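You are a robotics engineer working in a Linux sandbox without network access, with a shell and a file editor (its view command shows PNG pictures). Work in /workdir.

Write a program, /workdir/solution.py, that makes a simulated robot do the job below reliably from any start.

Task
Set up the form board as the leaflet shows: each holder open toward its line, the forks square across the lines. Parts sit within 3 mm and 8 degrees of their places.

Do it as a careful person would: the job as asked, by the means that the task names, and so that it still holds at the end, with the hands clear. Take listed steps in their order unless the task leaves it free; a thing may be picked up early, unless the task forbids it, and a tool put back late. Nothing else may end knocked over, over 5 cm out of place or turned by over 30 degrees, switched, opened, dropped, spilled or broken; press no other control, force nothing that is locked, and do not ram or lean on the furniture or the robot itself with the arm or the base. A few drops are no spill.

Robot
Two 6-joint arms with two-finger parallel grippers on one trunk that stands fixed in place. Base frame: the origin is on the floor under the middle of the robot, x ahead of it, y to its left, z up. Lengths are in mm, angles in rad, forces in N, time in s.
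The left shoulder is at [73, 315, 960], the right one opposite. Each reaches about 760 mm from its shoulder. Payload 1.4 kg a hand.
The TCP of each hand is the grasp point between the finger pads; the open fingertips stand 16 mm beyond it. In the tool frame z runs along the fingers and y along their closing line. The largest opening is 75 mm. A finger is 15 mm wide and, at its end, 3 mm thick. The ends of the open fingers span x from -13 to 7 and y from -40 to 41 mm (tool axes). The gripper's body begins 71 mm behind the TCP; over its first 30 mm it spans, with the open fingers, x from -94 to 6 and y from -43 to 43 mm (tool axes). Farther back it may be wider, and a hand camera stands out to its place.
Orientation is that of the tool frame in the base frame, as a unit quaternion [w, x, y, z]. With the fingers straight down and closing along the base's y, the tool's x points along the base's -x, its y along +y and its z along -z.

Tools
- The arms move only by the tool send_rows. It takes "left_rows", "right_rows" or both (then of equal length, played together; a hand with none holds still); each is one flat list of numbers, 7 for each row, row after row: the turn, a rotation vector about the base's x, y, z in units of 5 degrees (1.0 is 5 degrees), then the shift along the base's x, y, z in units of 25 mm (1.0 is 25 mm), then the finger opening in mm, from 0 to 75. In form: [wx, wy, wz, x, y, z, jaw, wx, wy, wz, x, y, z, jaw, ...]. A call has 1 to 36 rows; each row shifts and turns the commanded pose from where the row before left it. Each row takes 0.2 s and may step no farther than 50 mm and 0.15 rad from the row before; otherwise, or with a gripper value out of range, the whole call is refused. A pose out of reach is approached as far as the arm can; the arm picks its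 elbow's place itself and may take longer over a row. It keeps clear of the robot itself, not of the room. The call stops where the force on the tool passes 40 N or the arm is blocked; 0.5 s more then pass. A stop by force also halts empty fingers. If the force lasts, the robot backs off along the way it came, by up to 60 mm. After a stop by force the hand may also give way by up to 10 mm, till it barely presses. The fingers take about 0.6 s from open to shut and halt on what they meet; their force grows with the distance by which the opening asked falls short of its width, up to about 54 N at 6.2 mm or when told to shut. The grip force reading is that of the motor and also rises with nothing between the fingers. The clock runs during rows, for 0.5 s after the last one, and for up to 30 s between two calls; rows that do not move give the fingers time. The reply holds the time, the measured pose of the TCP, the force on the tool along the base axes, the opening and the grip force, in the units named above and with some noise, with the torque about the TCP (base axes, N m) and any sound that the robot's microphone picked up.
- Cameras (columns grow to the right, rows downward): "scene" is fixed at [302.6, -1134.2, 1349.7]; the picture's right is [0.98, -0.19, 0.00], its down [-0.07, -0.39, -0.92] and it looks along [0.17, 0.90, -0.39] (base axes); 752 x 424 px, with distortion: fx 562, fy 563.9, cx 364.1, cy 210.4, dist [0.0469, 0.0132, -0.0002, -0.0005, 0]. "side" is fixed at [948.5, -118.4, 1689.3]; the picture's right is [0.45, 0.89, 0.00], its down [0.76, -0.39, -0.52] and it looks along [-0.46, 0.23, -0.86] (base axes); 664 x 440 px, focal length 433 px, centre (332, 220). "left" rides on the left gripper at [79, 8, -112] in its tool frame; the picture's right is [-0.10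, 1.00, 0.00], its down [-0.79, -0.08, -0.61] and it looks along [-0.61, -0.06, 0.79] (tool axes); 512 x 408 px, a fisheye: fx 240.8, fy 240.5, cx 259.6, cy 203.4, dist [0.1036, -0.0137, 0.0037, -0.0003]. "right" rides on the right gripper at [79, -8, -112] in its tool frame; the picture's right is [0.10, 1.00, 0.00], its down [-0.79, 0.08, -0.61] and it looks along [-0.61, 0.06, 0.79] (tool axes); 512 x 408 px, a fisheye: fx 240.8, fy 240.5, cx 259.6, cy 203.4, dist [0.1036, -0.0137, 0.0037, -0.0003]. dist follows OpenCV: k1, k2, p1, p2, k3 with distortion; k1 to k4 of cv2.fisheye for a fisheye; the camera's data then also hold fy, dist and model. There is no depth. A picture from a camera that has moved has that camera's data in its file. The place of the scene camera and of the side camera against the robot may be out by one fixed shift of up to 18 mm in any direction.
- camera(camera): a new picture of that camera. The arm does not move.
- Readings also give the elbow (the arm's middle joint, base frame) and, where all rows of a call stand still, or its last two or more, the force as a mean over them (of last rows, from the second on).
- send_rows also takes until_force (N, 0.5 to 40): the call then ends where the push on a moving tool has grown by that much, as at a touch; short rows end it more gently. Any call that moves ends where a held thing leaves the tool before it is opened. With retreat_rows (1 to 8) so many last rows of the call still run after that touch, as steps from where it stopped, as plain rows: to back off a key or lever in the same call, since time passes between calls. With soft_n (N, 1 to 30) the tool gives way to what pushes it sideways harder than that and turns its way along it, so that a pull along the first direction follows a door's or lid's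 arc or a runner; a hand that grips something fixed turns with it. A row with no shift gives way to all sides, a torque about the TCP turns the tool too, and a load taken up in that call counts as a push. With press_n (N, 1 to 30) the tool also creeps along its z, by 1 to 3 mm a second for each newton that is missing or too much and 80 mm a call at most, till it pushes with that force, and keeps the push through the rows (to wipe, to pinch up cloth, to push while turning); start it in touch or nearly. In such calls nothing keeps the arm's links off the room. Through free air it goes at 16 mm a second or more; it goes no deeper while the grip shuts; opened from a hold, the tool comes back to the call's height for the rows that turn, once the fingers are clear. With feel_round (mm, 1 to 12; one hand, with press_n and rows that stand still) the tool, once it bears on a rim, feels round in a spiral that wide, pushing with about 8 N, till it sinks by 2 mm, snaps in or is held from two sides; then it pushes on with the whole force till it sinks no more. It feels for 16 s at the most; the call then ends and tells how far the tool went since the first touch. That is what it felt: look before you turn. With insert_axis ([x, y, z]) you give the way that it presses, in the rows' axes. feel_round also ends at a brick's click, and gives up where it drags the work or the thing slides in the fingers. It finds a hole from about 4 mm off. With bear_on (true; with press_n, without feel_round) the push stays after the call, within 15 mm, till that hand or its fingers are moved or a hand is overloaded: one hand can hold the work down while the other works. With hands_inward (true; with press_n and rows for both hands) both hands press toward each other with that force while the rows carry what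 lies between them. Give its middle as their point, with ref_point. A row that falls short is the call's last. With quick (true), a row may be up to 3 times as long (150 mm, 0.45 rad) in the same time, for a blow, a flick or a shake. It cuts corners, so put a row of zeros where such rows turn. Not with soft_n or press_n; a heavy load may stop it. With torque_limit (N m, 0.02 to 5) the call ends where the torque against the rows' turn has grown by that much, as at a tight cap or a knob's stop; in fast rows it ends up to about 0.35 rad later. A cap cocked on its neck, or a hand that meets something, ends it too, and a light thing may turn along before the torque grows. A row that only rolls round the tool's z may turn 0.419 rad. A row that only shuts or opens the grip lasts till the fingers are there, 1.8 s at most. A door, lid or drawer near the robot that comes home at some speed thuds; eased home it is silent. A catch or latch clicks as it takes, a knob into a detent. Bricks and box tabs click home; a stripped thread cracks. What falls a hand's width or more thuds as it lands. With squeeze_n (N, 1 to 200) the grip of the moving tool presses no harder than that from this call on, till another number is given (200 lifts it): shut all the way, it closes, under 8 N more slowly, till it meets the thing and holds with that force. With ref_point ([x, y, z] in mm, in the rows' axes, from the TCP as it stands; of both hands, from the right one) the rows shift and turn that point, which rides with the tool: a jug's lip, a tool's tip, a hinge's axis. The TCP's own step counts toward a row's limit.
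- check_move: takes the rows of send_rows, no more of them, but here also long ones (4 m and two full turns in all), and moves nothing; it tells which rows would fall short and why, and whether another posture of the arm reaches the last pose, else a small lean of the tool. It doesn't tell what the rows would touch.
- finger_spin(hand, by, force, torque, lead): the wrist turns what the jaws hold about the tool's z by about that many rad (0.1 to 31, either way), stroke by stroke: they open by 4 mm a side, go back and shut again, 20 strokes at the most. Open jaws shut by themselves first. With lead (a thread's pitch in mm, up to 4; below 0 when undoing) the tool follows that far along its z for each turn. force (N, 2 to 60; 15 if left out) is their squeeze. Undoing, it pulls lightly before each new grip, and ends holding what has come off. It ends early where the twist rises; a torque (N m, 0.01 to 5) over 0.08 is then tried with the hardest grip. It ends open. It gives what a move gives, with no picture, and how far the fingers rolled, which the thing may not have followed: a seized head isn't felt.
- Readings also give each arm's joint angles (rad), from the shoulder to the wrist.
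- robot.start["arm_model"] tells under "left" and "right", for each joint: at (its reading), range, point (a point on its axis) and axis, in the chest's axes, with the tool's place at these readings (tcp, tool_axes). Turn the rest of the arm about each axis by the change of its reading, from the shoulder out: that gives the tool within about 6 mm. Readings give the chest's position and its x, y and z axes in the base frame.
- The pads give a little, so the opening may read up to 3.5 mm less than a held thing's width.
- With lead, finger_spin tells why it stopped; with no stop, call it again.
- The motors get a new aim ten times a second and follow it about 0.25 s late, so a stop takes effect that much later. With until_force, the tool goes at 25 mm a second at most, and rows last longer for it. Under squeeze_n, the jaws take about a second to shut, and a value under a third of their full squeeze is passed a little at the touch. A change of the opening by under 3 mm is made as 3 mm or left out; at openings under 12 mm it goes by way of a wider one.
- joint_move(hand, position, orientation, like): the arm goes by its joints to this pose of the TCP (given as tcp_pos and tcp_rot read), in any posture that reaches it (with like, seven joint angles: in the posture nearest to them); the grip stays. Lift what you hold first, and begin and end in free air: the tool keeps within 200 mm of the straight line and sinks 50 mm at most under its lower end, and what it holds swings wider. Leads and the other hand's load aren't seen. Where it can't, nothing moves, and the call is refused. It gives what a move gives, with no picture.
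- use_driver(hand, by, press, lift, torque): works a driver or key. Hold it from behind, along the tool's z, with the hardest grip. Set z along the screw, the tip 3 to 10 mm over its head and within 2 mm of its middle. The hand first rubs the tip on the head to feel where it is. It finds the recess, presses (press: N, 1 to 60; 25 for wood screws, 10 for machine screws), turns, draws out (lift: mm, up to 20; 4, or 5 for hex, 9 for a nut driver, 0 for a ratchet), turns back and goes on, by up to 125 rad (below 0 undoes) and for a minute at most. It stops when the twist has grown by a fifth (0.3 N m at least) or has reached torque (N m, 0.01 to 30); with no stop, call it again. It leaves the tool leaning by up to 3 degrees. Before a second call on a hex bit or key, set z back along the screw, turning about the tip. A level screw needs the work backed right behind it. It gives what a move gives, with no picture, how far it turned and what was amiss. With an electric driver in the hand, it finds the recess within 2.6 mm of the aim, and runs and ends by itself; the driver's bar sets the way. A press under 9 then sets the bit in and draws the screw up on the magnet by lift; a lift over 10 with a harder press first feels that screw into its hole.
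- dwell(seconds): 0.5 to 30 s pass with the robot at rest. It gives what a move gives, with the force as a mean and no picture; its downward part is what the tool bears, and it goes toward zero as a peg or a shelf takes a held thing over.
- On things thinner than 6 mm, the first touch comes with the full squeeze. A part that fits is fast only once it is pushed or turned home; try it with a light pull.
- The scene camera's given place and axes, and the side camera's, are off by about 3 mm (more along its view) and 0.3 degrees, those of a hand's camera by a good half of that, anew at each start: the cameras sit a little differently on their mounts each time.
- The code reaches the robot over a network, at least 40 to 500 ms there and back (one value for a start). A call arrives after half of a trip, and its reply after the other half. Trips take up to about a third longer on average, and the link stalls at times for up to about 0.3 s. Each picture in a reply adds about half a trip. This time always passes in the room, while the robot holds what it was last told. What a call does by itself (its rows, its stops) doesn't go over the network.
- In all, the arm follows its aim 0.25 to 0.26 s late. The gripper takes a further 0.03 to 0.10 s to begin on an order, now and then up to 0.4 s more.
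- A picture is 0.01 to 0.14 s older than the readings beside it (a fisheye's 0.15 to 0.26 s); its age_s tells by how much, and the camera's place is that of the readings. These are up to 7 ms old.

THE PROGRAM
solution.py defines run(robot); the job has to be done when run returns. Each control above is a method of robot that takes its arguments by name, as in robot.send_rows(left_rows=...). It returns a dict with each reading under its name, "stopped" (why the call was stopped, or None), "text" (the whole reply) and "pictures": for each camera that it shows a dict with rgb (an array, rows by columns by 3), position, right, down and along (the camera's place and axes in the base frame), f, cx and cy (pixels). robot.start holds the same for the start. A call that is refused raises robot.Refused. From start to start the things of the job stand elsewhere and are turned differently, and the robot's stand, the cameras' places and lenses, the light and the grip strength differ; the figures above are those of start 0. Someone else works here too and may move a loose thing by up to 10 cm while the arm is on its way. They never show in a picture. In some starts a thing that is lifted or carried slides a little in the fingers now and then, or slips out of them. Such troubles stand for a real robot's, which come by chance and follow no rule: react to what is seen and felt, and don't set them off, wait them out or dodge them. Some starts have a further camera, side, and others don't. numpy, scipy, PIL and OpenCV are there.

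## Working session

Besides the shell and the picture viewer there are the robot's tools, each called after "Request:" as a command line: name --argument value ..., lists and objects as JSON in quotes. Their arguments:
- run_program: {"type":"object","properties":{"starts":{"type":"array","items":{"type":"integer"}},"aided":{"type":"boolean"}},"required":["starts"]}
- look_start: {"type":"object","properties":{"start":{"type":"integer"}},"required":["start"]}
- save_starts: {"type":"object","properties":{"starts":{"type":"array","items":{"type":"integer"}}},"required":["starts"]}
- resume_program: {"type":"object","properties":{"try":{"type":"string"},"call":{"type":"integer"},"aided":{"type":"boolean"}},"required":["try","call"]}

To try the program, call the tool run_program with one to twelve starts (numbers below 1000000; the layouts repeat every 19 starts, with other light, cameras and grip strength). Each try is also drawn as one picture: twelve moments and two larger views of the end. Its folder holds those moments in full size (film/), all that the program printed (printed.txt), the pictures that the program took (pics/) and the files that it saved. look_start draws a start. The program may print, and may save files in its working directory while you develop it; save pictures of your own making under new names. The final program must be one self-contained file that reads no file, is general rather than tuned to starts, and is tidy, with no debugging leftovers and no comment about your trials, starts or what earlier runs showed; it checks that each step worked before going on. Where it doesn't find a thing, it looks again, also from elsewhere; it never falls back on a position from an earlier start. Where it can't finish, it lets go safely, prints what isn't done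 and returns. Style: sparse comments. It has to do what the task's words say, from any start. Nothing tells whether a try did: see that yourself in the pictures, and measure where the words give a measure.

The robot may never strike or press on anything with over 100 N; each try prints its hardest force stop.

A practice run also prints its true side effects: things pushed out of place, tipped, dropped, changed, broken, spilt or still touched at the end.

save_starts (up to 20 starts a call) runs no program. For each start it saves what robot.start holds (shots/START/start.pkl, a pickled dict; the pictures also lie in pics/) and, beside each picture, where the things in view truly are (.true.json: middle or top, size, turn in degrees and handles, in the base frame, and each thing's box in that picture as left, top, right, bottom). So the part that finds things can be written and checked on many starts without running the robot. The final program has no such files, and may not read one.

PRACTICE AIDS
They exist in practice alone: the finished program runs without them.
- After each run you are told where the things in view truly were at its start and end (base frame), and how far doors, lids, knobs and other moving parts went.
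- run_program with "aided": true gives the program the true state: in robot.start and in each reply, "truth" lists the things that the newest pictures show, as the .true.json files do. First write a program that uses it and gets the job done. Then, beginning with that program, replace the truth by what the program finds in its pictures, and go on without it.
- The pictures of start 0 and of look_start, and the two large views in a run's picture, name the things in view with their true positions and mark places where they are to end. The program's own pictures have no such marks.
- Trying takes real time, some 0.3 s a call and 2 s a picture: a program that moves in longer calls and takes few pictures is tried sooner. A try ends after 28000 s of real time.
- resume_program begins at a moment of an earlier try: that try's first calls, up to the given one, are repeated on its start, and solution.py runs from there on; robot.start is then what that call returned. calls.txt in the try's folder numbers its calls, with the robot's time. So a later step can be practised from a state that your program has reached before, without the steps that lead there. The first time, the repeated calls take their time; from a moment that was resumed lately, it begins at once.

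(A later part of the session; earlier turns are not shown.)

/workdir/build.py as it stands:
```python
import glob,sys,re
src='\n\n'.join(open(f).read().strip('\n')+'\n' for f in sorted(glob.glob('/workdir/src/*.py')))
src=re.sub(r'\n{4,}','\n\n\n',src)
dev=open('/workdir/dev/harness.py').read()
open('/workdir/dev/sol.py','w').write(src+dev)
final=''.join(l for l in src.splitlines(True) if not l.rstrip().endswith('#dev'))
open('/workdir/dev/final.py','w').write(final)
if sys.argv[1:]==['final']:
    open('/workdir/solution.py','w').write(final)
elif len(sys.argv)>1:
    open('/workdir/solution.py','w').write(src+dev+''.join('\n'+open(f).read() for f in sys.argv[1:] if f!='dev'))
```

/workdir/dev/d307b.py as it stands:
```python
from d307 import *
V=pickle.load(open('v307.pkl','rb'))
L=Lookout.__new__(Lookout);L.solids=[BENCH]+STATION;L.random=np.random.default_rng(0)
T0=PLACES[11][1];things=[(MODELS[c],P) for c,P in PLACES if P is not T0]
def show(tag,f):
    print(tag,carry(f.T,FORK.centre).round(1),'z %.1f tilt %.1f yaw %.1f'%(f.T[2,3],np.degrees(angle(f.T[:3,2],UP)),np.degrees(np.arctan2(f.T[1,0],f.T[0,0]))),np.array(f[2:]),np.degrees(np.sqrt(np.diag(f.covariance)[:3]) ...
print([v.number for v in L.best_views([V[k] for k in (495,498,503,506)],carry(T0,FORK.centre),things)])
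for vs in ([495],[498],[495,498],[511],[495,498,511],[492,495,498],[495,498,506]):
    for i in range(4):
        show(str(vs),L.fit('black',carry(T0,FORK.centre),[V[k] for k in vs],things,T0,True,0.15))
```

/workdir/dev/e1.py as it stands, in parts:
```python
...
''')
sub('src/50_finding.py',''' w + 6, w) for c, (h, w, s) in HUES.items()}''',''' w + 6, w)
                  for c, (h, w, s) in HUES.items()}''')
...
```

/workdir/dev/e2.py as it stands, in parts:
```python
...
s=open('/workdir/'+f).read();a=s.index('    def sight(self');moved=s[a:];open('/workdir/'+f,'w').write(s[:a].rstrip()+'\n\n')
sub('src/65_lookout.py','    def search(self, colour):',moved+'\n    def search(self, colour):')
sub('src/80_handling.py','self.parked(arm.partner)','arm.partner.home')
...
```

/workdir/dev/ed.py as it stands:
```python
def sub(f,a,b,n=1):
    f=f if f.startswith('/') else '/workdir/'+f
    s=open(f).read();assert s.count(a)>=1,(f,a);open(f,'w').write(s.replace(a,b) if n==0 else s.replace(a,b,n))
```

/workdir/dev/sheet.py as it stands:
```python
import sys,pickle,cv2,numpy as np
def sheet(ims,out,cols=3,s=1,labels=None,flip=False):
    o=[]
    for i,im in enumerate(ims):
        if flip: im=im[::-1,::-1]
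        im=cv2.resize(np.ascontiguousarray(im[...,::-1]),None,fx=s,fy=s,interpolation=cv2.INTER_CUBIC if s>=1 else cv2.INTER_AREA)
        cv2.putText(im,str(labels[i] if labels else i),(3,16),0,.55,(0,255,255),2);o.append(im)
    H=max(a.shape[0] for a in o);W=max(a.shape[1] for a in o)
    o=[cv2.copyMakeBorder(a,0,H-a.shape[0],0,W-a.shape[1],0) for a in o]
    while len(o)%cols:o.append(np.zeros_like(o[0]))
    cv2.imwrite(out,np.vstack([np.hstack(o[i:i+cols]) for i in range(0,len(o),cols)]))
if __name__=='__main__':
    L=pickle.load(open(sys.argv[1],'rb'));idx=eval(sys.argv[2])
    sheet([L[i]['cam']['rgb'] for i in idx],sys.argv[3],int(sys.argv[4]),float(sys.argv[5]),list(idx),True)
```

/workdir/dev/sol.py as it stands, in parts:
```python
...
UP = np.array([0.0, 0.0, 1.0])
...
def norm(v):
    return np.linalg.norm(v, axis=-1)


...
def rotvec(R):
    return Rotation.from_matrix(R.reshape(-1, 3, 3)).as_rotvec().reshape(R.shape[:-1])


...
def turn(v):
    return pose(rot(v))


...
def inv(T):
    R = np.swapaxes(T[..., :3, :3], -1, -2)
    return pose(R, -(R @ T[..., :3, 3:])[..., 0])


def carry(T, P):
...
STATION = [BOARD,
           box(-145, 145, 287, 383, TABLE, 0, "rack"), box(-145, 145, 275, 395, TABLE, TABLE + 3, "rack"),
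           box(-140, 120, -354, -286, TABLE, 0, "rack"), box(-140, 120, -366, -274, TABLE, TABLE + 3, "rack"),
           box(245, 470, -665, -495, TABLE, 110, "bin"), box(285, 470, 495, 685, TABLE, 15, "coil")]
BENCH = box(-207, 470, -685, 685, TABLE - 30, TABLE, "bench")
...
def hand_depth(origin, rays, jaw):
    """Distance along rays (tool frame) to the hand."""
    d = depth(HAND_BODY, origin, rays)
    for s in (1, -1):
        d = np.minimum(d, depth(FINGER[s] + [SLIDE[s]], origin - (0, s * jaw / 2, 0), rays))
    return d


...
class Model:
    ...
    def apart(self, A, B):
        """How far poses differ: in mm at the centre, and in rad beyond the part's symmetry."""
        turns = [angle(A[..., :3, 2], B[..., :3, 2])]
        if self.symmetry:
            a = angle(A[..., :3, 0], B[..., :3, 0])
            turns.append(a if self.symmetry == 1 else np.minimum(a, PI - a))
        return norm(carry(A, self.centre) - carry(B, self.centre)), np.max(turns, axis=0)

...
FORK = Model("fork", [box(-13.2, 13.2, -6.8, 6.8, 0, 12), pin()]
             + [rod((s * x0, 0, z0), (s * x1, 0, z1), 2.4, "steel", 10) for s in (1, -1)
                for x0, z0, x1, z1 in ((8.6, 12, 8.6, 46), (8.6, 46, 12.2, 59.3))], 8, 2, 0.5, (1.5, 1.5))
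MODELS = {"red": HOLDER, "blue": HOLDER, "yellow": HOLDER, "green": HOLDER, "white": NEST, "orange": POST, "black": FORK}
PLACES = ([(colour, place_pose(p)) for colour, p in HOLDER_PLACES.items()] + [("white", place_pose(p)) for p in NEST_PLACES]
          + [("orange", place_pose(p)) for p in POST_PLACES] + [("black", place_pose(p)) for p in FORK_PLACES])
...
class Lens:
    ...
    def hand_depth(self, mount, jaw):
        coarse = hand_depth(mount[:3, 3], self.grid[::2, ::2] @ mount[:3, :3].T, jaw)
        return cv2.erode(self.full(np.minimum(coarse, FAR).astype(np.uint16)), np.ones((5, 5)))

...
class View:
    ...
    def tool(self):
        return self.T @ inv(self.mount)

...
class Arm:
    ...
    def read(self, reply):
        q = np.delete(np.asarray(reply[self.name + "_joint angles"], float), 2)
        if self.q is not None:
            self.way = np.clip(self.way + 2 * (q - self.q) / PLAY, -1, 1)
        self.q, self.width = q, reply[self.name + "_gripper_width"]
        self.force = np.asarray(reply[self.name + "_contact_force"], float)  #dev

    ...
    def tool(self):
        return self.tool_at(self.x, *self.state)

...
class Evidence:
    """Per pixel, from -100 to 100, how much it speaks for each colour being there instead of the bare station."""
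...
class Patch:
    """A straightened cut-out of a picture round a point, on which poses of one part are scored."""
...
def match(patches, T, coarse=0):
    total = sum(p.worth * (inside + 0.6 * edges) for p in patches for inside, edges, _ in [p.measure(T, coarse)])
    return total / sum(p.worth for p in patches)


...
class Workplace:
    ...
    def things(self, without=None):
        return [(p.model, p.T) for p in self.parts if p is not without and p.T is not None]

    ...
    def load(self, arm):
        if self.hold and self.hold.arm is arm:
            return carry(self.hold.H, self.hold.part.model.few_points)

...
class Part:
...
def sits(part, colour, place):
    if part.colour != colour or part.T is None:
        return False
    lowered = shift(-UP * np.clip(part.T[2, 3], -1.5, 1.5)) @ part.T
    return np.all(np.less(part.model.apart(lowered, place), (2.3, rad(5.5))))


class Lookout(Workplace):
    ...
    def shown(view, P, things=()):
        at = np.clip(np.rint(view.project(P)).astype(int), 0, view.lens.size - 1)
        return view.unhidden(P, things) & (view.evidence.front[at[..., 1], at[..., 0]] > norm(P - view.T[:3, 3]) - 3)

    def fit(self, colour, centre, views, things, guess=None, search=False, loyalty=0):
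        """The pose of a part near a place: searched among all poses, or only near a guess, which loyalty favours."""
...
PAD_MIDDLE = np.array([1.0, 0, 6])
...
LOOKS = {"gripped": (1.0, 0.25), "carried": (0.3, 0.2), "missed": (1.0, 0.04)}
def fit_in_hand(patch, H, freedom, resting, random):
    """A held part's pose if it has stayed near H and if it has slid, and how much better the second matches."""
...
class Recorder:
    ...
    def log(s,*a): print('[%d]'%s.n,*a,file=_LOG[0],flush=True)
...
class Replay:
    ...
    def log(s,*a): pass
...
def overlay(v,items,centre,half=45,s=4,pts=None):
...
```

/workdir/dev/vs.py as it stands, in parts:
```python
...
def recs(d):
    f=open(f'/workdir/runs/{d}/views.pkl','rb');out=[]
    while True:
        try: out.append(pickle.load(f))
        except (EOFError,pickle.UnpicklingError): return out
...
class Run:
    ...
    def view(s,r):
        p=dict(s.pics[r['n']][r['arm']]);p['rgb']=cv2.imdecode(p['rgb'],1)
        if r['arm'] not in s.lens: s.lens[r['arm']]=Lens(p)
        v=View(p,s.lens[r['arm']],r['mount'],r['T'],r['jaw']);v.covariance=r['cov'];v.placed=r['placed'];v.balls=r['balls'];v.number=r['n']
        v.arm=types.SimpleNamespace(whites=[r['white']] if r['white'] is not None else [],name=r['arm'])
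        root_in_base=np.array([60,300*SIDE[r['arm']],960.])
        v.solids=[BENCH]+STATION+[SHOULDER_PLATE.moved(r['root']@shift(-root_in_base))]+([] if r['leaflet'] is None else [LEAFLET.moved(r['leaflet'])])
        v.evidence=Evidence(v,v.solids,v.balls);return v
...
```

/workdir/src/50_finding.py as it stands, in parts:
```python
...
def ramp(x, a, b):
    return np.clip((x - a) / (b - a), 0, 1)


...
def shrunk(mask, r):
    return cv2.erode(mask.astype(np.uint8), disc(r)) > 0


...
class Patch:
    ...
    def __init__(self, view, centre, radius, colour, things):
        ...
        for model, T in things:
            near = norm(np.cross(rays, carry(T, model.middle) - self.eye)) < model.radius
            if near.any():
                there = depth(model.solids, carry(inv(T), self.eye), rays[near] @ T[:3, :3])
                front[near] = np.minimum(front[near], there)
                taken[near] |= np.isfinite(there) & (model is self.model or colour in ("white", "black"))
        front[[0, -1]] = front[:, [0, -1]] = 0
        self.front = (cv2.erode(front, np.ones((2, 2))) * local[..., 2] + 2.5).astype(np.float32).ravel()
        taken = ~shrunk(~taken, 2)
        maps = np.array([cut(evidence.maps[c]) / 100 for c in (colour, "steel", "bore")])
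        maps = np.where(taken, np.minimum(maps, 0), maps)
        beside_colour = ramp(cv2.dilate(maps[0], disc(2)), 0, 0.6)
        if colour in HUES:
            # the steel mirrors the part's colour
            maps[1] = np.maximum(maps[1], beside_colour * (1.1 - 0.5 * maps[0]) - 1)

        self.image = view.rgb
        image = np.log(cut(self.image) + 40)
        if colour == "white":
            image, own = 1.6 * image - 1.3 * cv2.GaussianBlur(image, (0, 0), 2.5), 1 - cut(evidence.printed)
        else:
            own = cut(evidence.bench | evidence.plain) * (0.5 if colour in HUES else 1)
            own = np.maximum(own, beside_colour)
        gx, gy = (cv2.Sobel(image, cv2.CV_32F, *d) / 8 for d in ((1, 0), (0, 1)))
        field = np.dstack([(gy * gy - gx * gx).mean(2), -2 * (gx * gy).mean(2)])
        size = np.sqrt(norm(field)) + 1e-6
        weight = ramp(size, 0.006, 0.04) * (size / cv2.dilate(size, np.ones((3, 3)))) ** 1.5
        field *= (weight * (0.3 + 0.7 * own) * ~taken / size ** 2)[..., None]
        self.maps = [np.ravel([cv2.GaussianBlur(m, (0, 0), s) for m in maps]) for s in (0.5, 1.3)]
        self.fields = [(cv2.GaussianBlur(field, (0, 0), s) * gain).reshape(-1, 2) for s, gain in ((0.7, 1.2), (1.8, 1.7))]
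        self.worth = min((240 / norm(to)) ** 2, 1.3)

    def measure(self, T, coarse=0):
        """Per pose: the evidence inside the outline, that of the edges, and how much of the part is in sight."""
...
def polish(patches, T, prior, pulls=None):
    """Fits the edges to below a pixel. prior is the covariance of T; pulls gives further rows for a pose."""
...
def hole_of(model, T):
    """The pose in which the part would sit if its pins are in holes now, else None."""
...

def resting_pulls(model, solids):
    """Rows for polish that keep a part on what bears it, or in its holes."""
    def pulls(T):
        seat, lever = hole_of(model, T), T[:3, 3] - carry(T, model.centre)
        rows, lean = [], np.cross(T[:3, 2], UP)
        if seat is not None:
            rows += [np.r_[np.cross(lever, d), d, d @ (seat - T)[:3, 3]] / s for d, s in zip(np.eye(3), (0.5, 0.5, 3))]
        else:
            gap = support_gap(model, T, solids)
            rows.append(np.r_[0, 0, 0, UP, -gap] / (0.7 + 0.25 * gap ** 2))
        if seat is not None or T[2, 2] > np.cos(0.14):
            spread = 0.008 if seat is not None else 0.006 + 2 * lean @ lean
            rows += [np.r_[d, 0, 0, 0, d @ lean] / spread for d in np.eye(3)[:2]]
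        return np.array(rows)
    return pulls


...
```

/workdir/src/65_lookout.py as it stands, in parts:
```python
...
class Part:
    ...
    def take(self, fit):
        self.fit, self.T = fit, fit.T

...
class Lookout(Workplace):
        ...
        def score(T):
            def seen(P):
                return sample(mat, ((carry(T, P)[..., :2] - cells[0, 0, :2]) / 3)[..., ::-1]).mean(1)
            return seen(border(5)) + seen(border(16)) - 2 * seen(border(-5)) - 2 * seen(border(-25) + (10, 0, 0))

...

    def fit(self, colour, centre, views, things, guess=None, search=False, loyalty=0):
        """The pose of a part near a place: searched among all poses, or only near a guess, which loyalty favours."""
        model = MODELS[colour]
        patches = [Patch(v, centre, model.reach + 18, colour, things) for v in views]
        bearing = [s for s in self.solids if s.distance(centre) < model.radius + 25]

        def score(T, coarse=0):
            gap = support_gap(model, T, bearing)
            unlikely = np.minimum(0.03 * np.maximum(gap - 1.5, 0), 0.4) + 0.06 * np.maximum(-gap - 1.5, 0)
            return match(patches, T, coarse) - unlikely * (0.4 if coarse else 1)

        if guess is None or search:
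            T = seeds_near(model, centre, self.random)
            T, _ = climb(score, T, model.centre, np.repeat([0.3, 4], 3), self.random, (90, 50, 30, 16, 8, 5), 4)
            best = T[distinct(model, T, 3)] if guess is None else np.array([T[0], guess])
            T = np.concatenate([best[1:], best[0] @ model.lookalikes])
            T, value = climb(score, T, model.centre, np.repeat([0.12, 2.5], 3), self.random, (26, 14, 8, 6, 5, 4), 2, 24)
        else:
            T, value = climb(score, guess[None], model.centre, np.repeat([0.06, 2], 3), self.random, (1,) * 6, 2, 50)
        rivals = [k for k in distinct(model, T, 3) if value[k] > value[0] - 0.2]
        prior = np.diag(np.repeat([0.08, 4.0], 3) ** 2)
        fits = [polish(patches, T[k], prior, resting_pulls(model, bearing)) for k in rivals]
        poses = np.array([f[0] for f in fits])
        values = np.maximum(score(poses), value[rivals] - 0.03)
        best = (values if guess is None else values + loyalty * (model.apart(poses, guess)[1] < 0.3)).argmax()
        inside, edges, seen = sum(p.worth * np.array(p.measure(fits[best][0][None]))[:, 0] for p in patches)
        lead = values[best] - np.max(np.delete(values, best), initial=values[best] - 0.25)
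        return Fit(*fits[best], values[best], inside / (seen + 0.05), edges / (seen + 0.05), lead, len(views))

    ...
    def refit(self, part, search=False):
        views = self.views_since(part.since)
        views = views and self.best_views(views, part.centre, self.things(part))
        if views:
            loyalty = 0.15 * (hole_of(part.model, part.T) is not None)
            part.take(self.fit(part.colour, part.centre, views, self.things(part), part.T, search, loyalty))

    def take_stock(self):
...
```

```bash
cd /workdir/dev; cat > q1.py <<'E'
# fits of seated parts in the last views of finished runs
from vs import *
import sys,glob,os,itertools,multiprocessing as mp
KINDS=sys.argv[2].split(',')
def one(d):
    if 'VERDICT ok' not in open(f'../runs/{d}/log.txt').read(): return []
    R=Run(d);rs=[r for r in R.recs[-9:] if r['hold'] is None and r['placed'] and sum(any(c==k and norm(T[:3,3]-P[:3,3])<3 for c,T,_ in r['parts']) for k,P in PLACES)==15]
    V=[R.view(r) for r in rs];out=[]
    if not V: return []
    L=Lookout.__new__(Lookout);L.solids=V[-1].solids;L.random=np.random.default_rng(0);rng=np.random.default_rng(1)
    parts=[(c,T) for c,T,_ in rs[-1]['parts']]
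    for c,T in parts:
        if c not in KINDS: continue
        m=MODELS[c];things=[(MODELS[k],P) for k,P in parts if P is not T];ctr=carry(T,m.centre)
        seat=min((P for k,P in PLACES if k==c),key=lambda P:norm(P[:3,3]-T[:3,3]))
        good=[v for v in V if L.shown(v,ctr+9*np.vstack([np.eye(3),-np.eye(3)[:2],np.zeros(3)]),things).mean()>0.45 and norm(v.T[:3,3]-ctr)<400]
        sets=[[v] for v in good];pairs=list(map(list,itertools.combinations(good,2)));rng.shuffle(sets);sets=sets[:3]+[pairs[i] for i in rng.permutation(len(pairs))[:2]]
        for vs in sets:
            f=L.fit(c,ctr,vs,things,T,True,0.15)
            p=Part(c,f,0)
            # the same from a wrong guess
            W=T@turn(UP*rng.choice([-1,1])*rng.uniform(.17,.6)) if m.symmetry else T
            g=L.fit(c,ctr,vs,things,W,True,0.15) if m is FORK else f
            out.append(dict(run=d,c=c,at=seat[:2,3],views=[v.number for v in vs],sits=bool(sits(p,c,seat)),fit=tuple(f[2:]),apart=m.apart(f.T,seat),sits2=bool(sits(Part(c,g,0),c,seat)),apart2=m.apart(g.T,seat)))
    return out
if __name__=='__main__':
    ds=[os.path.basename(os.path.dirname(f)) for f in sorted(glob.glob('../runs/0[23]*/views.pkl'))]
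    with mp.Pool(2) as P: res=sum(P.map(one,ds,1),[])
    pickle.dump(res,open(sys.argv[1],'wb'))
    for c in KINDS:
      for n in (1,2):
        x=[r for r in res if r['c']==c and len(r['views'])==n];v=np.array([r['fit'][0] for r in x])
        print(c,n,len(x),'not sits',sum(not r['sits'] for r in x),'from wrong',sum(not r['sits2'] for r in x),'value pct',np.percentile(v,[0,1,5,25,50]).round(2),'gone',(v<-.02).sum())
E
time OMP_NUM_THREADS=1 python3 q1.py q_old.pkl black
```

```text
black 1 500 not sits 45 from wrong 73 value pct [-0.05  0.02  0.29  0.55  0.64] gone 2
black 2 325 not sits 5 from wrong 2 value pct [-0.08  0.1   0.31  0.5   0.6 ] gone 1
real	2m22.605s
user	4m33.260s
sys	0m1.188s
```

```bash
cd /workdir/dev; cat > q2.py <<'E'
import pickle,sys,numpy as np
np.set_printoptions(precision=2,suppress=True)
for r in pickle.load(open(sys.argv[1],'rb')):
    if not r['sits'] or (len(r['views'])>1 and not r['sits2']) or r['fit'][0]<.1: print(r['run'],r['c'],r['at'],r['views'],np.array(r['fit']),'%.1f %.0f'%(r['apart'][0],57.3*r['apart'][1]),'| %.1f %.0f'%(r['apart2'][0],57.3*r['apart2'][1]))
E
python3 q2.py q_old.pkl
```

```text
021_start106 black [66. 70.] [621] [-0.01 -0.16  0.18 -0.1   1.  ] 1.0 2 | 14.8 71
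021_start111 black [  35. -155.] [322] [0.18 0.08 0.14 0.07 1.  ] 0.1 7 | 0.4 1
021_start115 black [66. 70.] [333] [0.65 0.43 0.2  0.25 1.  ] 4.4 21 | 8.6 29
021_start115 black [  0. 140.] [331] [0.72 0.59 0.21 0.25 1.  ] 0.2 6 | 1.0 12
021_start122 black [  35. -155.] [311] [ 0.08 -0.1   0.01  0.04  1.  ] 8.8 80 | 6.4 76
021_start122 black [  35. -155.] [309, 311] [0.24 0.15 0.12 0.18 2.  ] 1.1 15 | 1.2 4
021_start122 black [  0. -75.] [311] [0.02 0.02 0.07 0.12 1.  ] 11.3 49 | 10.5 58
021_start128 black [  0. 140.] [395] [0.76 0.56 0.23 0.25 1.  ] 0.8 9 | 0.9 10
021_start128 black [66. 70.] [397] [0.35 0.02 0.19 0.25 1.  ] 10.3 40 | 10.1 39
021_start136 black [66. 70.] [348] [0.06 0.05 0.14 0.12 1.  ] 15.5 73 | 14.7 69
022_start140 black [66. 70.] [411] [0.57 0.38 0.21 0.25 1.  ] 7.8 28 | 6.5 28
022_start143 black [  0. -75.] [370] [ 0.06 -0.17  0.07 -0.03  1.  ] 0.7 1 | 0.5 19
022_start143 black [66. 70.] [370] [ 0.08 -0.01 -0.03  0.09  1.  ] 4.4 19 | 0.7 13
022_start143 black [66. 70.] [368, 370] [ 0.07  0.04  0.06 -0.02  2.  ] 1.2 1 | 1.2 2
022_start146 black [66. 70.] [439] [0.44 0.32 0.14 0.12 1.  ] 6.5 23 | 0.8 24
022_start146 black [ -90. -105.] [435] [0.71 0.46 0.4  0.25 1.  ] 4.6 19 | 1.3 0
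022_start149 black [66. 70.] [366] [0.68 0.43 0.21 0.25 1.  ] 4.4 20 | 1.9 2
022_start149 black [  0. 140.] [372] [0.83 0.64 0.27 0.05 1.  ] 0.4 10 | 1.1 6
022_start153 black [66. 70.] [341] [0.8  0.61 0.21 0.25 1.  ] 0.2 9 | 1.1 1
022_start153 black [  35. -155.] [343] [0.73 0.57 0.2  0.12 1.  ] 3.0 19 | 1.4 3
022_start158 black [  0. -75.] [562] [0.12 0.11 0.23 0.25 1.  ] 23.2 52 | 7.5 26
022_start158 black [  35. -155.] [560] [0.58 0.41 0.19 0.25 1.  ] 2.2 17 | 2.4 18
024_start158 black [  35. -155.] [531] [0.35 0.58 0.08 0.07 1.  ] 0.8 21 | 0.9 8
024_start158 black [  35. -155.] [545] [0.59 0.35 0.21 0.25 1.  ] 0.2 7 | 2.5 5
024_start158 black [66. 70.] [542] [0.35 0.14 0.16 0.12 1.  ] 1.5 9 | 4.3 16
024_start158 black [66. 70.] [537] [ 0.02 -0.02  0.08 -0.1   1.  ] 1.6 2 | 0.2 9
024_start158 black [66. 70.] [537, 542] [ 0.12 -0.04  0.13  0.14  2.  ] 1.3 6 | 1.2 5
024_start161 black [  0. 140.] [540] [0.76 0.63 0.3  0.25 1.  ] 4.8 16 | 1.3 2
024_start165 black [  0. 140.] [604] [0.74 0.45 0.25 0.25 1.  ] 6.3 9 | 1.2 19
024_start165 black [  35. -155.] [613] [ 0.46  0.35 -0.    0.1   1.  ] 0.7 8 | 0.9 9
024_start167 black [66. 70.] [586, 589] [0.58 0.44 0.2  0.25 2.  ] 2.2 15 | 1.4 1
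024_start167 black [  35. -155.] [586] [0.52 0.42 0.07 0.25 1.  ] 1.5 7 | 1.6 7
028_start171 black [66. 70.] [532] [0.5  0.36 0.17 0.25 1.  ] 8.8 33 | 6.4 28
028_start171 black [  35. -155.] [529] [0.59 0.46 0.21 0.25 1.  ] 1.3 13 | 1.4 8
028_start172 black [  35. -155.] [522] [0.49 0.38 0.13 0.07 1.  ] 3.4 21 | 1.6 1
028_start174 black [  35. -155.] [504] [0.39 0.54 0.09 0.03 1.  ] 9.5 88 | 8.5 92
028_start174 black [  35. -155.] [501, 504] [0.42 0.29 0.17 0.16 2.  ] 1.6 3 | 1.4 17
028_start176 black [66. 70.] [512] [-0.03 -0.14  0.04 -0.13  1.  ] 0.5 7 | 11.8 38
028_start176 black [66. 70.] [509, 512] [ 0.08  0.06 -0.    0.07  2.  ] 1.0 3 | 0.9 2
028_start178 black [66. 70.] [576] [0.56 0.36 0.16 0.25 1.  ] 4.2 20 | 1.7 3
028_start182 black [66. 70.] [739] [-0.05 -0.11 -0.11  0.01  1.  ] 16.8 78 | 14.7 71
028_start182 black [66. 70.] [736] [ 0.09  0.13 -0.07 -0.13  1.  ] 0.5 4 | 0.6 7
028_start182 black [66. 70.] [736, 742] [ 0.09 -0.06  0.01  0.13  2.  ] 1.3 5 | 0.7 2
028_start182 black [66. 70.] [736, 739] [-0.08 -0.12 -0.07  0.11  2.  ] 1.4 9 | 0.4 3
030_start207 black [  35. -155.] [491] [0.51 0.21 0.26 0.18 1.  ] 7.7 20 | 1.2 16
030_start209 black [  35. -155.] [513] [0.42 0.29 0.06 0.1  1.  ] 0.9 8 | 0.9 8
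030_start209 black [66. 70.] [513] [0.38 0.33 0.08 0.05 1.  ] 1.7 7 | 1.4 9
030_start209 black [66. 70.] [516] [0.37 0.01 0.03 0.25 1.  ] 0.5 9 | 8.4 29
030_start211 black [  35. -155.] [579] [ 0.28  0.23 -0.01  0.13  1.  ] 10.2 84 | 11.8 70
030_start213 black [66. 70.] [549] [0.58 0.41 0.17 0.11 1.  ] 3.8 21 | 1.1 1
030_start220 black [66. 70.] [769] [0.53 0.39 0.14 0.25 1.  ] 5.6 19 | 3.5 18
033_start221 black [  35. -155.] [494] [ 0.01 -0.    0.07  0.    1.  ] 24.1 53 | 23.5 59
033_start222 black [  0. 140.] [644] [0.52 0.19 0.15 0.25 1.  ] 8.6 18 | 7.6 21
033_start265 black [66. 70.] [735] [0.49 0.31 0.21 0.25 1.  ] 5.2 25 | 5.2 24
033_start265 black [66. 70.] [732, 735] [ 0.42  0.29  0.18 -0.06  2.  ] 1.1 0 | 4.8 26
033_start265 black [  35. -155.] [729, 732] [0.64 0.4  0.21 0.25 2.  ] 1.2 6 | 1.2 5
033_start284 black [  0. 140.] [574] [0.81 0.52 0.27 0.25 1.  ] 7.1 8 | 1.1 1
033_start296 black [66. 70.] [740] [ 0.2   0.26 -0.04 -0.09  1.  ] 0.4 6 | 8.9 60
033_start296 black [66. 70.] [743] [0.16 0.01 0.1  0.25 1.  ] 9.2 27 | 6.8 31
```

```bash
cd /workdir/dev; cp -r ../src /workdir/dev/src_b; python3 - <<'E'
from ed import sub
sub('src/50_finding.py','''        maps = np.where(taken, np.minimum(maps, 0), maps)
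''','''        maps = np.where(taken, np.minimum(maps, 0), maps)
        if colour == "black":
            # thin prongs take on the colour of what is behind them
            maps[1, taken] = 0
''')
sub('src/50_finding.py','''        field *= (weight * (0.3 + 0.7 * own) * ~taken / size ** 2)[..., None]
''','''        field *= (weight * np.where(taken, 0.5 * (colour == "black"), 0.3 + 0.7 * own) / size ** 2)[..., None]
''')
E
cd ..; python3 build.py; cd dev; OMP_NUM_THREADS=1 python3 d307b.py | cut -c1-110 | awk 'NR%2==0'; time OMP_NUM_THREADS=1 python3 q1.py q_1.pkl black
```

```text
[495] [66.  70.2  7.6] z -0.4 tilt 0.1 yaw 99.8 [-0.05 -0.31  0.15 -0.03  1.  ] [0.39 0.42 1.79]
[495] [65.6 69.7  6. ] z -2.0 tilt 0.2 yaw -64.0 [-0.03 -0.31  0.05  0.15  1.  ] [0.4  0.43 1.81]
[498] [66.  70.   9.2] z 1.2 tilt 0.1 yaw 88.4 [0.5  0.32 0.25 0.14 1.  ] [0.38 0.43 2.31]
[498] [66.  70.   9.1] z 1.1 tilt 0.1 yaw 89.1 [0.53 0.28 0.24 0.25 1.  ] [0.38 0.43 2.36]
[495, 498] [66.1 70.1  8.5] z 0.5 tilt 0.1 yaw 94.1 [ 0.09 -0.02  0.19  0.1   2.  ] [0.35 0.4  1.55]
[495, 498] [66.2 70.1  8.7] z 0.7 tilt 0.1 yaw -86.8 [0.12 0.   0.19 0.15 2.  ] [0.35 0.4  1.54]
[511] [66.3 70.1  9.1] z 1.1 tilt 0.1 yaw 89.7 [0.68 0.39 0.31 0.25 1.  ] [0.37 0.38 1.04]
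[511] [66.2 70.1  9.2] z 1.2 tilt 0.0 yaw -91.1 [0.68 0.46 0.31 0.25 1.  ] [0.37 0.38 1.07]
[495, 498, 511] [66.3 70.   8.9] z 0.9 tilt 0.1 yaw -90.6 [0.39 0.26 0.28 0.19 3.  ] [0.31 0.35 0.9 ]
[495, 498, 511] [66.3 70.   8.8] z 0.8 tilt 0.2 yaw -90.4 [0.38 0.25 0.28 0.14 3.  ] [0.31 0.35 0.89]
[492, 495, 498] [66.2 69.9  9. ] z 1.0 tilt 0.1 yaw 89.9 [0.25 0.13 0.23 0.25 3.  ] [0.32 0.38 1.29]
[492, 495, 498] [66.2 70.   9.1] z 1.1 tilt 0.1 yaw -87.6 [0.26 0.19 0.22 0.25 3.  ] [0.32 0.38 1.29]
[495, 498, 506] [66.2 70.   9. ] z 1.0 tilt 0.2 yaw 93.5 [ 0.07 -0.02  0.18  0.11  3.  ] [0.35 0.4  1.49]
[495, 498, 506] [66.2 70.   8.1] z 0.1 tilt 0.1 yaw 96.8 [ 0.08 -0.02  0.18  0.1   3.  ] [0.35 0.41 1.56]
black 1 500 not sits 38 from wrong 56 value pct [-0.09  0.07  0.34  0.58  0.67] gone 1
black 2 325 not sits 5 from wrong 5 value pct [-0.    0.18  0.38  0.54  0.63] gone 0
real	2m47.099s
user	5m19.597s
sys	0m1.283s
```

```bash
cd /workdir/dev; python3 - <<'E'
from ed import sub
sub('src/50_finding.py','''        taken = ~shrunk(~taken, 2)
''','''        covered, taken = shrunk(taken, 1), ~shrunk(~taken, 2)
''')
sub('src/50_finding.py','''            # thin prongs take on the colour of what is behind them
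            maps[1, taken] = 0
''','''            # another part's colour bleeds into its surroundings and into the thin prongs
            maps[0, taken & ~covered] = maps[1, taken] = 0
''')
sub('src/65_lookout.py','''        fits = [polish(patches, T[k], prior, resting_pulls(model, bearing)) for k in rivals]
        poses = np.array([f[0] for f in fits])
        values = np.maximum(score(poses), value[rivals] - 0.03)
        best = (values if guess is None else values + loyalty * (model.apart(poses, guess)[1] < 0.3)).argmax()
        inside, edges, seen = sum(p.worth * np.array(p.measure(fits[best][0][None]))[:, 0] for p in patches)
        lead = values[best] - np.max(np.delete(values, best), initial=values[best] - 0.25)
''','''        starts = [(T[k], value[k]) for k in rivals] + ([(guess, -1)] if seated else [])
        fits = [polish(patches, start, prior, resting_pulls(model, bearing)) for start, _ in starts]
        poses = np.array([f[0] for f in fits])
        values = np.maximum(score(poses), [v - 0.03 for _, v in starts])
        loyalty = seated and 0.1 * ramp(model.apart(poses, guess)[1], 0.15, 0.05) + [0.1 * in_holes(model, P) for P in poses]
        best = (values + loyalty).argmax()
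        inside, edges, seen = sum(p.worth * np.array(p.measure(fits[best][0][None]))[:, 0] for p in patches)
        lead = values[best] - np.max(values[model.apart(poses, poses[best])[1] > 0.3], initial=values[best] - 0.25)
''')
sub('src/65_lookout.py','''guess=None, search=False, loyalty=0):
        """The pose of a part near a place: searched among all poses, or only near a guess, which loyalty favours."""
        model = MODELS[colour]
''','''guess=None, search=False):
        """The pose of a part near a place: searched among all poses, or only near a guess. A seated part tends to stay so."""
        model = MODELS[colour]
        seated = guess is not None and in_holes(model, guess)
''')
sub('src/65_lookout.py','''            loyalty = 0.15 * (hole_of(part.model, part.T) is not None)
            part.take(self.fit(part.colour, part.centre, views, self.things(part), part.T, search, loyalty))
''','''            part.take(self.fit(part.colour, part.centre, views, self.things(part), part.T, search))
''')
sub('src/50_finding.py','''def resting_pulls(''','''def in_holes(model, T):
    return hole_of(model, T) is not None


def resting_pulls(''')
E
sed -i 's/,True,0.15)/,True)/g' q1.py d307b.py
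cd ..; grep -n "hole_of" src/*; python3 build.py; cd dev; OMP_NUM_THREADS=1 python3 d307b.py | cut -c1-110 | awk 'NR%2==0'; time OMP_NUM_THREADS=1 python3 q1.py q_2.pkl black;  python3 q2.py q_2.pkl
```

```text
src/50_finding.py:246:def hole_of(model, T):
src/50_finding.py:258:    return hole_of(model, T) is not None
src/50_finding.py:264:        seat, lever = hole_of(model, T), T[:3, 3] - carry(T, model.centre)
src/65_lookout.py:284:        seat = hole_of(part.model, part.T)
src/65_lookout.py:316:                if part.fit.value < 0.6 and hole_of(part.model, part.T) is None:
src/80_handling.py:188:            if not seated or hole_of(part.model, part.T) is None or part.fit.value < 0.1:
src/80_handling.py:228:        model, seat = part.model, hole_of(part.model, target) is not None
[495] [65.9 70.2  7. ] z -1.0 tilt 0.2 yaw 100.9 [ 0.04 -0.15  0.14  0.08  1.  ] [0.4  0.42 1.75]
[495] [66.  70.2  7.4] z -0.6 tilt 0.0 yaw 102.5 [ 0.05 -0.11  0.15  0.09  1.  ] [0.4  0.42 1.73]
[498] [65.8 70.   8.4] z 0.4 tilt 0.2 yaw 89.4 [0.55 0.25 0.2  0.06 1.  ] [0.39 0.44 2.58]
[498] [66.  70.   8.4] z 0.4 tilt 0.0 yaw 88.2 [ 0.41  0.27  0.21 -0.13  1.  ] [0.39 0.43 2.39]
[495, 498] [66.1 70.   8.7] z 0.7 tilt 0.1 yaw -88.0 [0.19 0.09 0.2  0.13 2.  ] [0.35 0.4  1.53]
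[495, 498] [66.1 70.1  9.3] z 1.3 tilt 0.1 yaw -87.8 [0.17 0.09 0.2  0.13 2.  ] [0.35 0.4  1.5 ]
[511] [66.3 70.1  9.1] z 1.1 tilt 0.1 yaw 89.7 [0.68 0.39 0.31 0.25 1.  ] [0.37 0.38 1.04]
[511] [66.3 70.1  9.1] z 1.1 tilt 0.1 yaw 89.6 [0.69 0.4  0.32 0.25 1.  ] [0.37 0.38 1.05]
[495, 498, 511] [66.3 70.   8.8] z 0.8 tilt 0.1 yaw -90.3 [0.41 0.28 0.28 0.25 3.  ] [0.31 0.35 0.88]
[495, 498, 511] [66.3 70.   9. ] z 1.0 tilt 0.1 yaw -90.3 [0.41 0.29 0.28 0.18 3.  ] [0.31 0.35 0.88]
[492, 495, 498] [66.2 69.9  8.9] z 0.9 tilt 0.1 yaw -89.0 [0.31 0.25 0.24 0.25 3.  ] [0.32 0.38 1.31]
[492, 495, 498] [66.2 69.9  8.9] z 0.9 tilt 0.1 yaw 90.0 [0.31 0.2  0.22 0.25 3.  ] [0.32 0.38 1.29]
[495, 498, 506] [66.2 70.   8.7] z 0.7 tilt 0.2 yaw 94.5 [0.12 0.07 0.19 0.1  3.  ] [0.35 0.4  1.52]
[495, 498, 506] [66.2 70.   8.6] z 0.6 tilt 0.2 yaw 90.8 [0.13 0.04 0.17 0.1  3.  ] [0.35 0.4  1.55]
black 1 500 not sits 17 from wrong 59 value pct [-0.14  0.12  0.37  0.58  0.67] gone 2
black 2 325 not sits 1 from wrong 5 value pct [0.03 0.23 0.42 0.55 0.63] gone 0
021_start106 black [66. 70.] [621] [ 0.22 -0.06  0.22  0.25  1.  ] 1.8 7 | 1.4 2
021_start111 black [ -90. -105.] [322] [0.66 0.34 0.19 0.25 1.  ] 1.7 9 | 1.9 9
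021_start136 black [66. 70.] [348] [ 0.03 -0.16  0.19  0.    1.  ] 1.0 2 | 12.4 90
022_start146 black [ -90. -105.] [439] [0.77 0.44 0.24 0.15 1.  ] 1.1 9 | 6.8 13
022_start153 black [  0. 140.] [347, 350] [0.64 0.45 0.2  0.25 2.  ] 1.5 1 | 1.4 6
022_start158 black [  0. -75.] [562] [ 0.03 -0.13  0.18  0.13  1.  ] 0.3 3 | 0.4 2
024_start158 black [66. 70.] [542] [0.35 0.12 0.19 0.14 1.  ] 1.4 7 | 4.3 16
024_start160 black [66. 70.] [442] [0.63 0.4  0.22 0.13 1.  ] 1.8 7 | 1.2 4
024_start165 black [  35. -155.] [610, 613] [0.63 0.48 0.26 0.25 2.  ] 1.0 2 | 1.1 7
024_start167 black [  35. -155.] [586, 589] [0.68 0.51 0.22 0.12 2.  ] 1.7 3 | 2.0 7
028_start174 black [66. 70.] [501] [0.6  0.63 0.3  0.15 1.  ] 0.2 6 | 0.2 7
028_start176 black [66. 70.] [512] [ 0.08  0.06  0.1  -0.03  1.  ] 0.9 0 | 1.2 14
028_start176 black [66. 70.] [509, 512] [0.24 0.22 0.09 0.1  2.  ] 1.0 2 | 1.0 27
028_start182 black [66. 70.] [739] [-0.14 -0.31  0.13 -0.14  1.  ] 1.3 6 | 12.3 72
028_start182 black [66. 70.] [736] [0.28 0.31 0.04 0.06 1.  ] 1.1 8 | 1.4 32
028_start182 black [66. 70.] [736, 742] [0.23 0.14 0.12 0.15 2.  ] 0.7 7 | 0.8 3
028_start182 black [66. 70.] [736, 739] [ 0.03  0.    0.04 -0.09  2.  ] 0.5 5 | 0.9 31
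030_start209 black [66. 70.] [516] [0.44 0.27 0.2  0.14 1.  ] 1.2 7 | 1.2 8
030_start209 black [66. 70.] [510] [0.5  0.54 0.18 0.18 1.  ] 0.5 7 | 0.4 5
030_start211 black [  0. -75.] [579] [0.49 0.26 0.14 0.25 1.  ] 0.3 7 | 1.2 6
030_start211 black [  35. -155.] [579] [0.4  0.18 0.13 0.25 1.  ] 2.2 10 | 1.7 1
030_start211 black [  35. -155.] [587] [0.3  0.12 0.16 0.25 1.  ] 0.3 6 | 1.6 5
030_start213 black [ -90. -105.] [549] [0.87 0.54 0.22 0.08 1.  ] 1.5 6 | 1.7 4
030_start220 black [66. 70.] [766] [0.35 0.45 0.01 0.1  1.  ] 1.0 31 | 1.1 30
033_start221 black [  35. -155.] [494] [-0.09 -0.2   0.01 -0.09  1.  ] 0.8 0 | 0.9 19
033_start296 black [66. 70.] [740] [0.4  0.41 0.03 0.13 1.  ] 1.4 28 | 1.3 28
033_start296 black [66. 70.] [743] [ 0.26  0.14  0.16 -0.02  1.  ] 1.6 8 | 1.6 5
real	2m42.283s
user	5m10.180s
sys	0m1.209s
```

```bash
cd /workdir/dev; python3 - <<'E'
import cv2,glob
from sheet import sheet
N=[511,521,551,557,562,565]
sheet([cv2.imread(glob.glob('../runs/035_start307/pics/%d_*.png'%n)[0])[...,::-1] for n in N],'/tmp/a.png',3,1,N,True)
E
sed -n '440,485p' ../runs/035_start307/calls.txt | tr '\n' ';'; wc -l ../runs/035_start307/calls.txt; tail -3 ../runs/035_start307/calls.txt; head -3 ../runs/035_start307/calls.txt;  ls ../runs/035_start307/pics/*.png | tail -1; ls ../runs/035_start307/pics/*.png | wc -l; grep -c camera ../runs/035_start307/calls.txt
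```

```text
440 814.7 s send_rows;441 816.8 s send_rows;442 817.1 s check_move;443 819.8 s send_rows;444 820.0 s camera;445 820.7 s check_move;446 824.4 s send_rows;447 824.6 s camera;448 825.4 s check_move;449 828.9 s send_rows;450 829.1 s camera;451 829.7 s check_move;452 835.2 s send_rows;453 835.5 s check_move;454 841.4 s send_rows;455 841.5 s camera;456 842.3 s check_move;457 845.4 s send_rows;458 845.6 s camera;459 850.9 s check_move;460 856.2 s send_rows;461 856.5 s check_move;462 862.4 s send_rows;463 862.6 s camera;464 863.3 s check_move;465 866.4 s send_rows;466 867.5 s send_rows;467 868.6 s send_rows;468 870.3 s send_rows;469 872.0 s send_rows;470 872.3 s check_move;471 875.0 s send_rows;472 875.2 s camera;473 876.8 s check_move;474 880.1 s send_rows;475 880.3 s camera;476 881.4 s check_move;477 886.0 s send_rows;478 886.2 s camera;479 887.0 s check_move;480 891.3 s send_rows;481 891.5 s camera;482 892.2 s check_move;483 898.7 s send_rows;484 899.0 s check_move;485 904.9 s send_rows;592 ../runs/035_start307/calls.txt
590 1099.0 s camera
591 1106.8 s check_move
592 1111.1 s send_rows
1 1.3 s check_move
2 5.2 s send_rows
3 5.5 s check_move
../runs/035_start307/pics/643_left.png
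136
132
```

View /tmp/a.png

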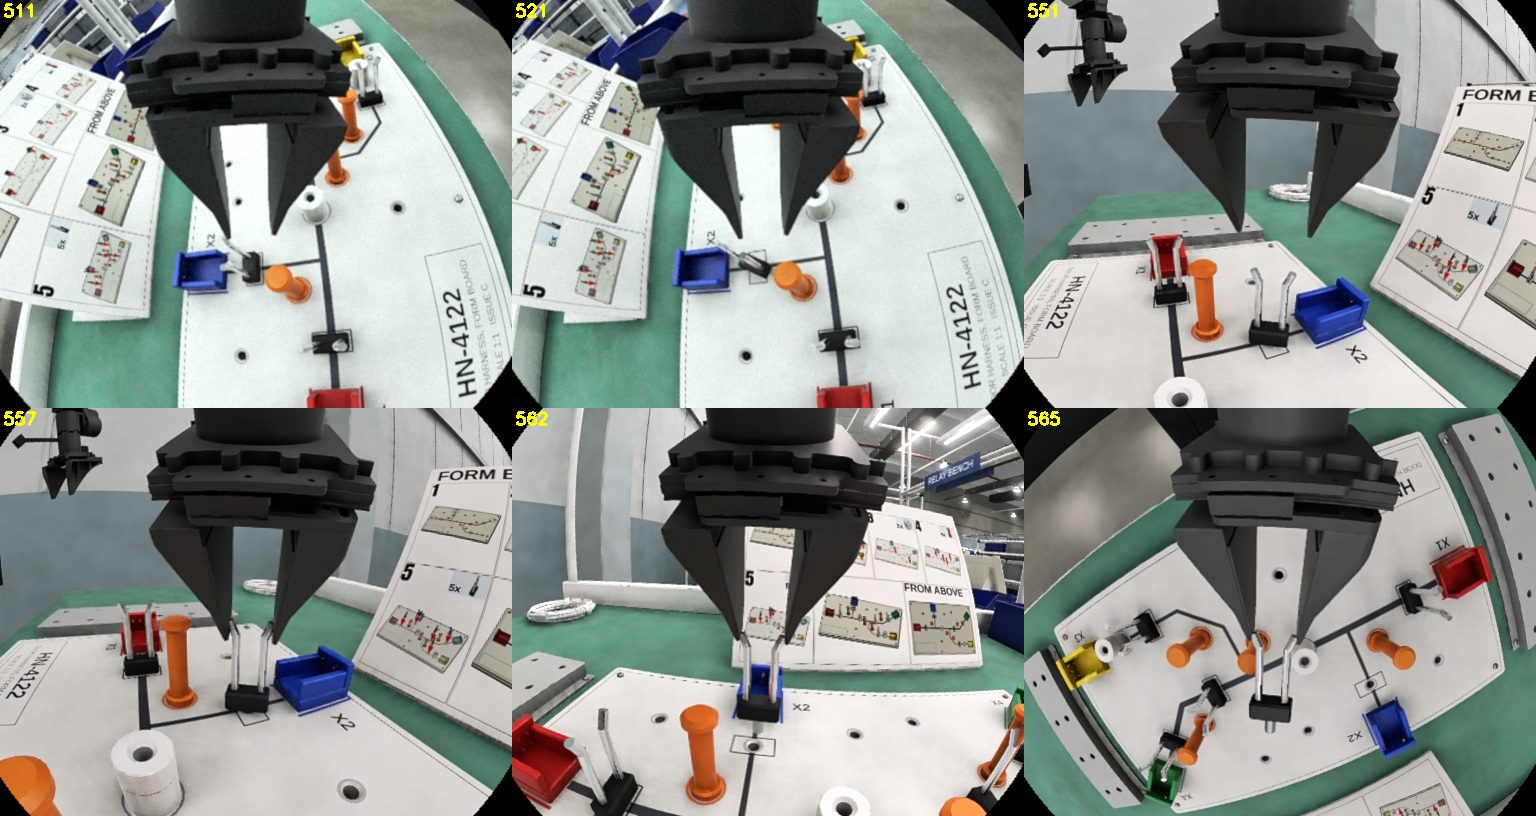

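```bash
cd /workdir/dev; cp sol.py sol_new.py; mkdir -p /tmp/oldsrc; cat ../build.py; cat > d307d.py <<'E'
import sys
from d307 import *
V={n:load(n) for n in (551,557,562,565)}
L=Lookout.__new__(Lookout);L.solids=[BENCH]+STATION;L.random=np.random.default_rng(0)
T0=PLACES[11][1];things=[(MODELS[c],P) for c,P in PLACES if P is not T0]
f=L.fit('black',carry(T0,FORK.centre),[V[551],V[557]],things,None,True);print(f.T,f[2:])
H=inv(V[557].tool)@f.T;print('pad in part',carry(inv(H),PAD_MIDDLE),H[:3,:3])
ims=[]
for n,when in ((557,'gripped'),(562,'carried'),(565,'carried')):
    v=V[n];v.hand=v.lens.hand_depth(v.mount,28);v.evidence=Evidence(v,L.solids,np.zeros((0,3)))
    p=Patch(v,carry(v.tool@H,FORK.centre),FORK.reach+20,'black',things)
    for i in range(3):
        stayed,slid,gain=fit_in_hand(p,H,LOOKS[when][0],False,L.random)
        print(n,'gain %.2f'%gain,match([p],v.tool@np.array([H,stayed,slid])),np.degrees(rotvec(slid[:3,:3]@H[:3,:3].T)),np.degrees(rotvec(stayed[:3,:3]@H[:3,:3].T)))
    ims+=[overlay(v,[(FORK,v.tool@x)],carry(v.tool@H,FORK.middle),64,3) for x in (stayed,slid)]
    H=stayed
sheet(ims[::2]+ims[1::2],'/tmp/a.png',3,1)
E
cd ..; mv src src_c; cp -r dev/src_b src; python3 build.py; rm -r src; mv src_c src; cd dev; OMP_NUM_THREADS=1 python3 d307d.py; cd ..; python3 build.py; cd dev;  cp /tmp/a.png /tmp/b.png; OMP_NUM_THREADS=1 python3 d307d.py | tail -9
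```

```text
import glob,sys,re
src='\n\n'.join(open(f).read().strip('\n')+'\n' for f in sorted(glob.glob('/workdir/src/*.py')))
src=re.sub(r'\n{4,}','\n\n\n',src)
dev=open('/workdir/dev/harness.py').read()
open('/workdir/dev/sol.py','w').write(src+dev)
final=''.join(l for l in src.splitlines(True) if not l.rstrip().endswith('#dev'))
open('/workdir/dev/final.py','w').write(final)
if sys.argv[1:]==['final']:
    open('/workdir/solution.py','w').write(final)
elif len(sys.argv)>1:
    open('/workdir/solution.py','w').write(src+dev+''.join('\n'+open(f).read() for f in sys.argv[1:] if f!='dev'))
551 marks 4 share 0.19 [  9.94 -57.14 152.28]
557 marks 12 share 0.56 [  7.89 -50.31 102.12]
562 marks 4 share 0.11 [-125.71  246.38  154.58]
565 marks 47 share 0.65 [-70.15  34.98 223.99]
[[-0.82 -0.57 -0.   65.67]
 [ 0.57 -0.82  0.   70.02]
 [-0.    0.    1.    1.95]
 [ 0.    0.    0.    1.  ]] (np.float64(0.9141791365711232), np.float32(0.6695858), np.float32(0.3471414), np.float64(0.25), 2)
pad in part [ 0.16 -0.45 54.37] [[-0.08  0.79 -0.61]
 [ 1.    0.1   0.  ]
 [ 0.06 -0.61 -0.79]]
557 gain 0.05 [1.08 1.04 1.06] [-0.16 -1.85 -1.03] [ 0.28  0.06 -0.15]
557 gain 0.09 [1.08 1.04 1.04] [ 0.19 -1.54 -0.93] [ 0.28  0.06 -0.15]
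557 gain 0.03 [1.08 1.04 1.07] [-0.16 -1.45 -1.2 ] [ 0.28  0.06 -0.15]
562 gain 0.42 [-0.42 -0.38  0.25] [-0.71  1.54 -1.66] [-0.    0.04 -0.  ]
562 gain 0.39 [-0.42 -0.38  0.5 ] [-0.84  1.13 -1.41] [-0.    0.04 -0.  ]
562 gain 0.36 [-0.42 -0.38  0.4 ] [ 0.06  2.21 -0.78] [-0.    0.04 -0.  ]
565 gain 0.27 [-0.07 -0.04  0.66] [-0.23  1.86 -1.26] [0.01 0.04 0.01]
565 gain 0.41 [-0.07 -0.04  0.73] [-0.37  1.28 -0.88] [0.01 0.04 0.01]
565 gain 0.48 [-0.07 -0.04  0.6 ] [-0.42  1.86 -1.53] [0.01 0.04 0.01]
557 gain 0.03 [1.02 1.02 1.13] [-1.21  0.06 -0.83] [-0.13  0.21  0.01]
557 gain 0.02 [1.02 1.02 1.1 ] [-0.4  -0.54  0.02] [-0.13  0.21  0.01]
557 gain 0.02 [1.02 1.02 1.04] [ 0.34 -0.83  0.2 ] [-0.13  0.21  0.01]
562 gain 0.30 [-0.29 -0.28  0.24] [2.32 1.08 2.26] [ 0.01 -0.04  0.  ]
562 gain 0.33 [-0.29 -0.28  0.24] [2.5  1.22 2.51] [ 0.01 -0.04  0.  ]
562 gain 0.32 [-0.29 -0.28  0.24] [2.   1.51 2.13] [ 0.01 -0.04  0.  ]
565 gain 0.23 [ 0.06 -0.03  0.81] [ 2.99 -1.76  2.28] [-0.   -0.03  0.03]
565 gain 0.40 [ 0.06 -0.03  0.64] [1.18 1.78 0.75] [-0.   -0.03  0.03]
565 gain 0.40 [ 0.06 -0.03  0.58] [3.54 1.19 3.52] [-0.   -0.03  0.03]
```

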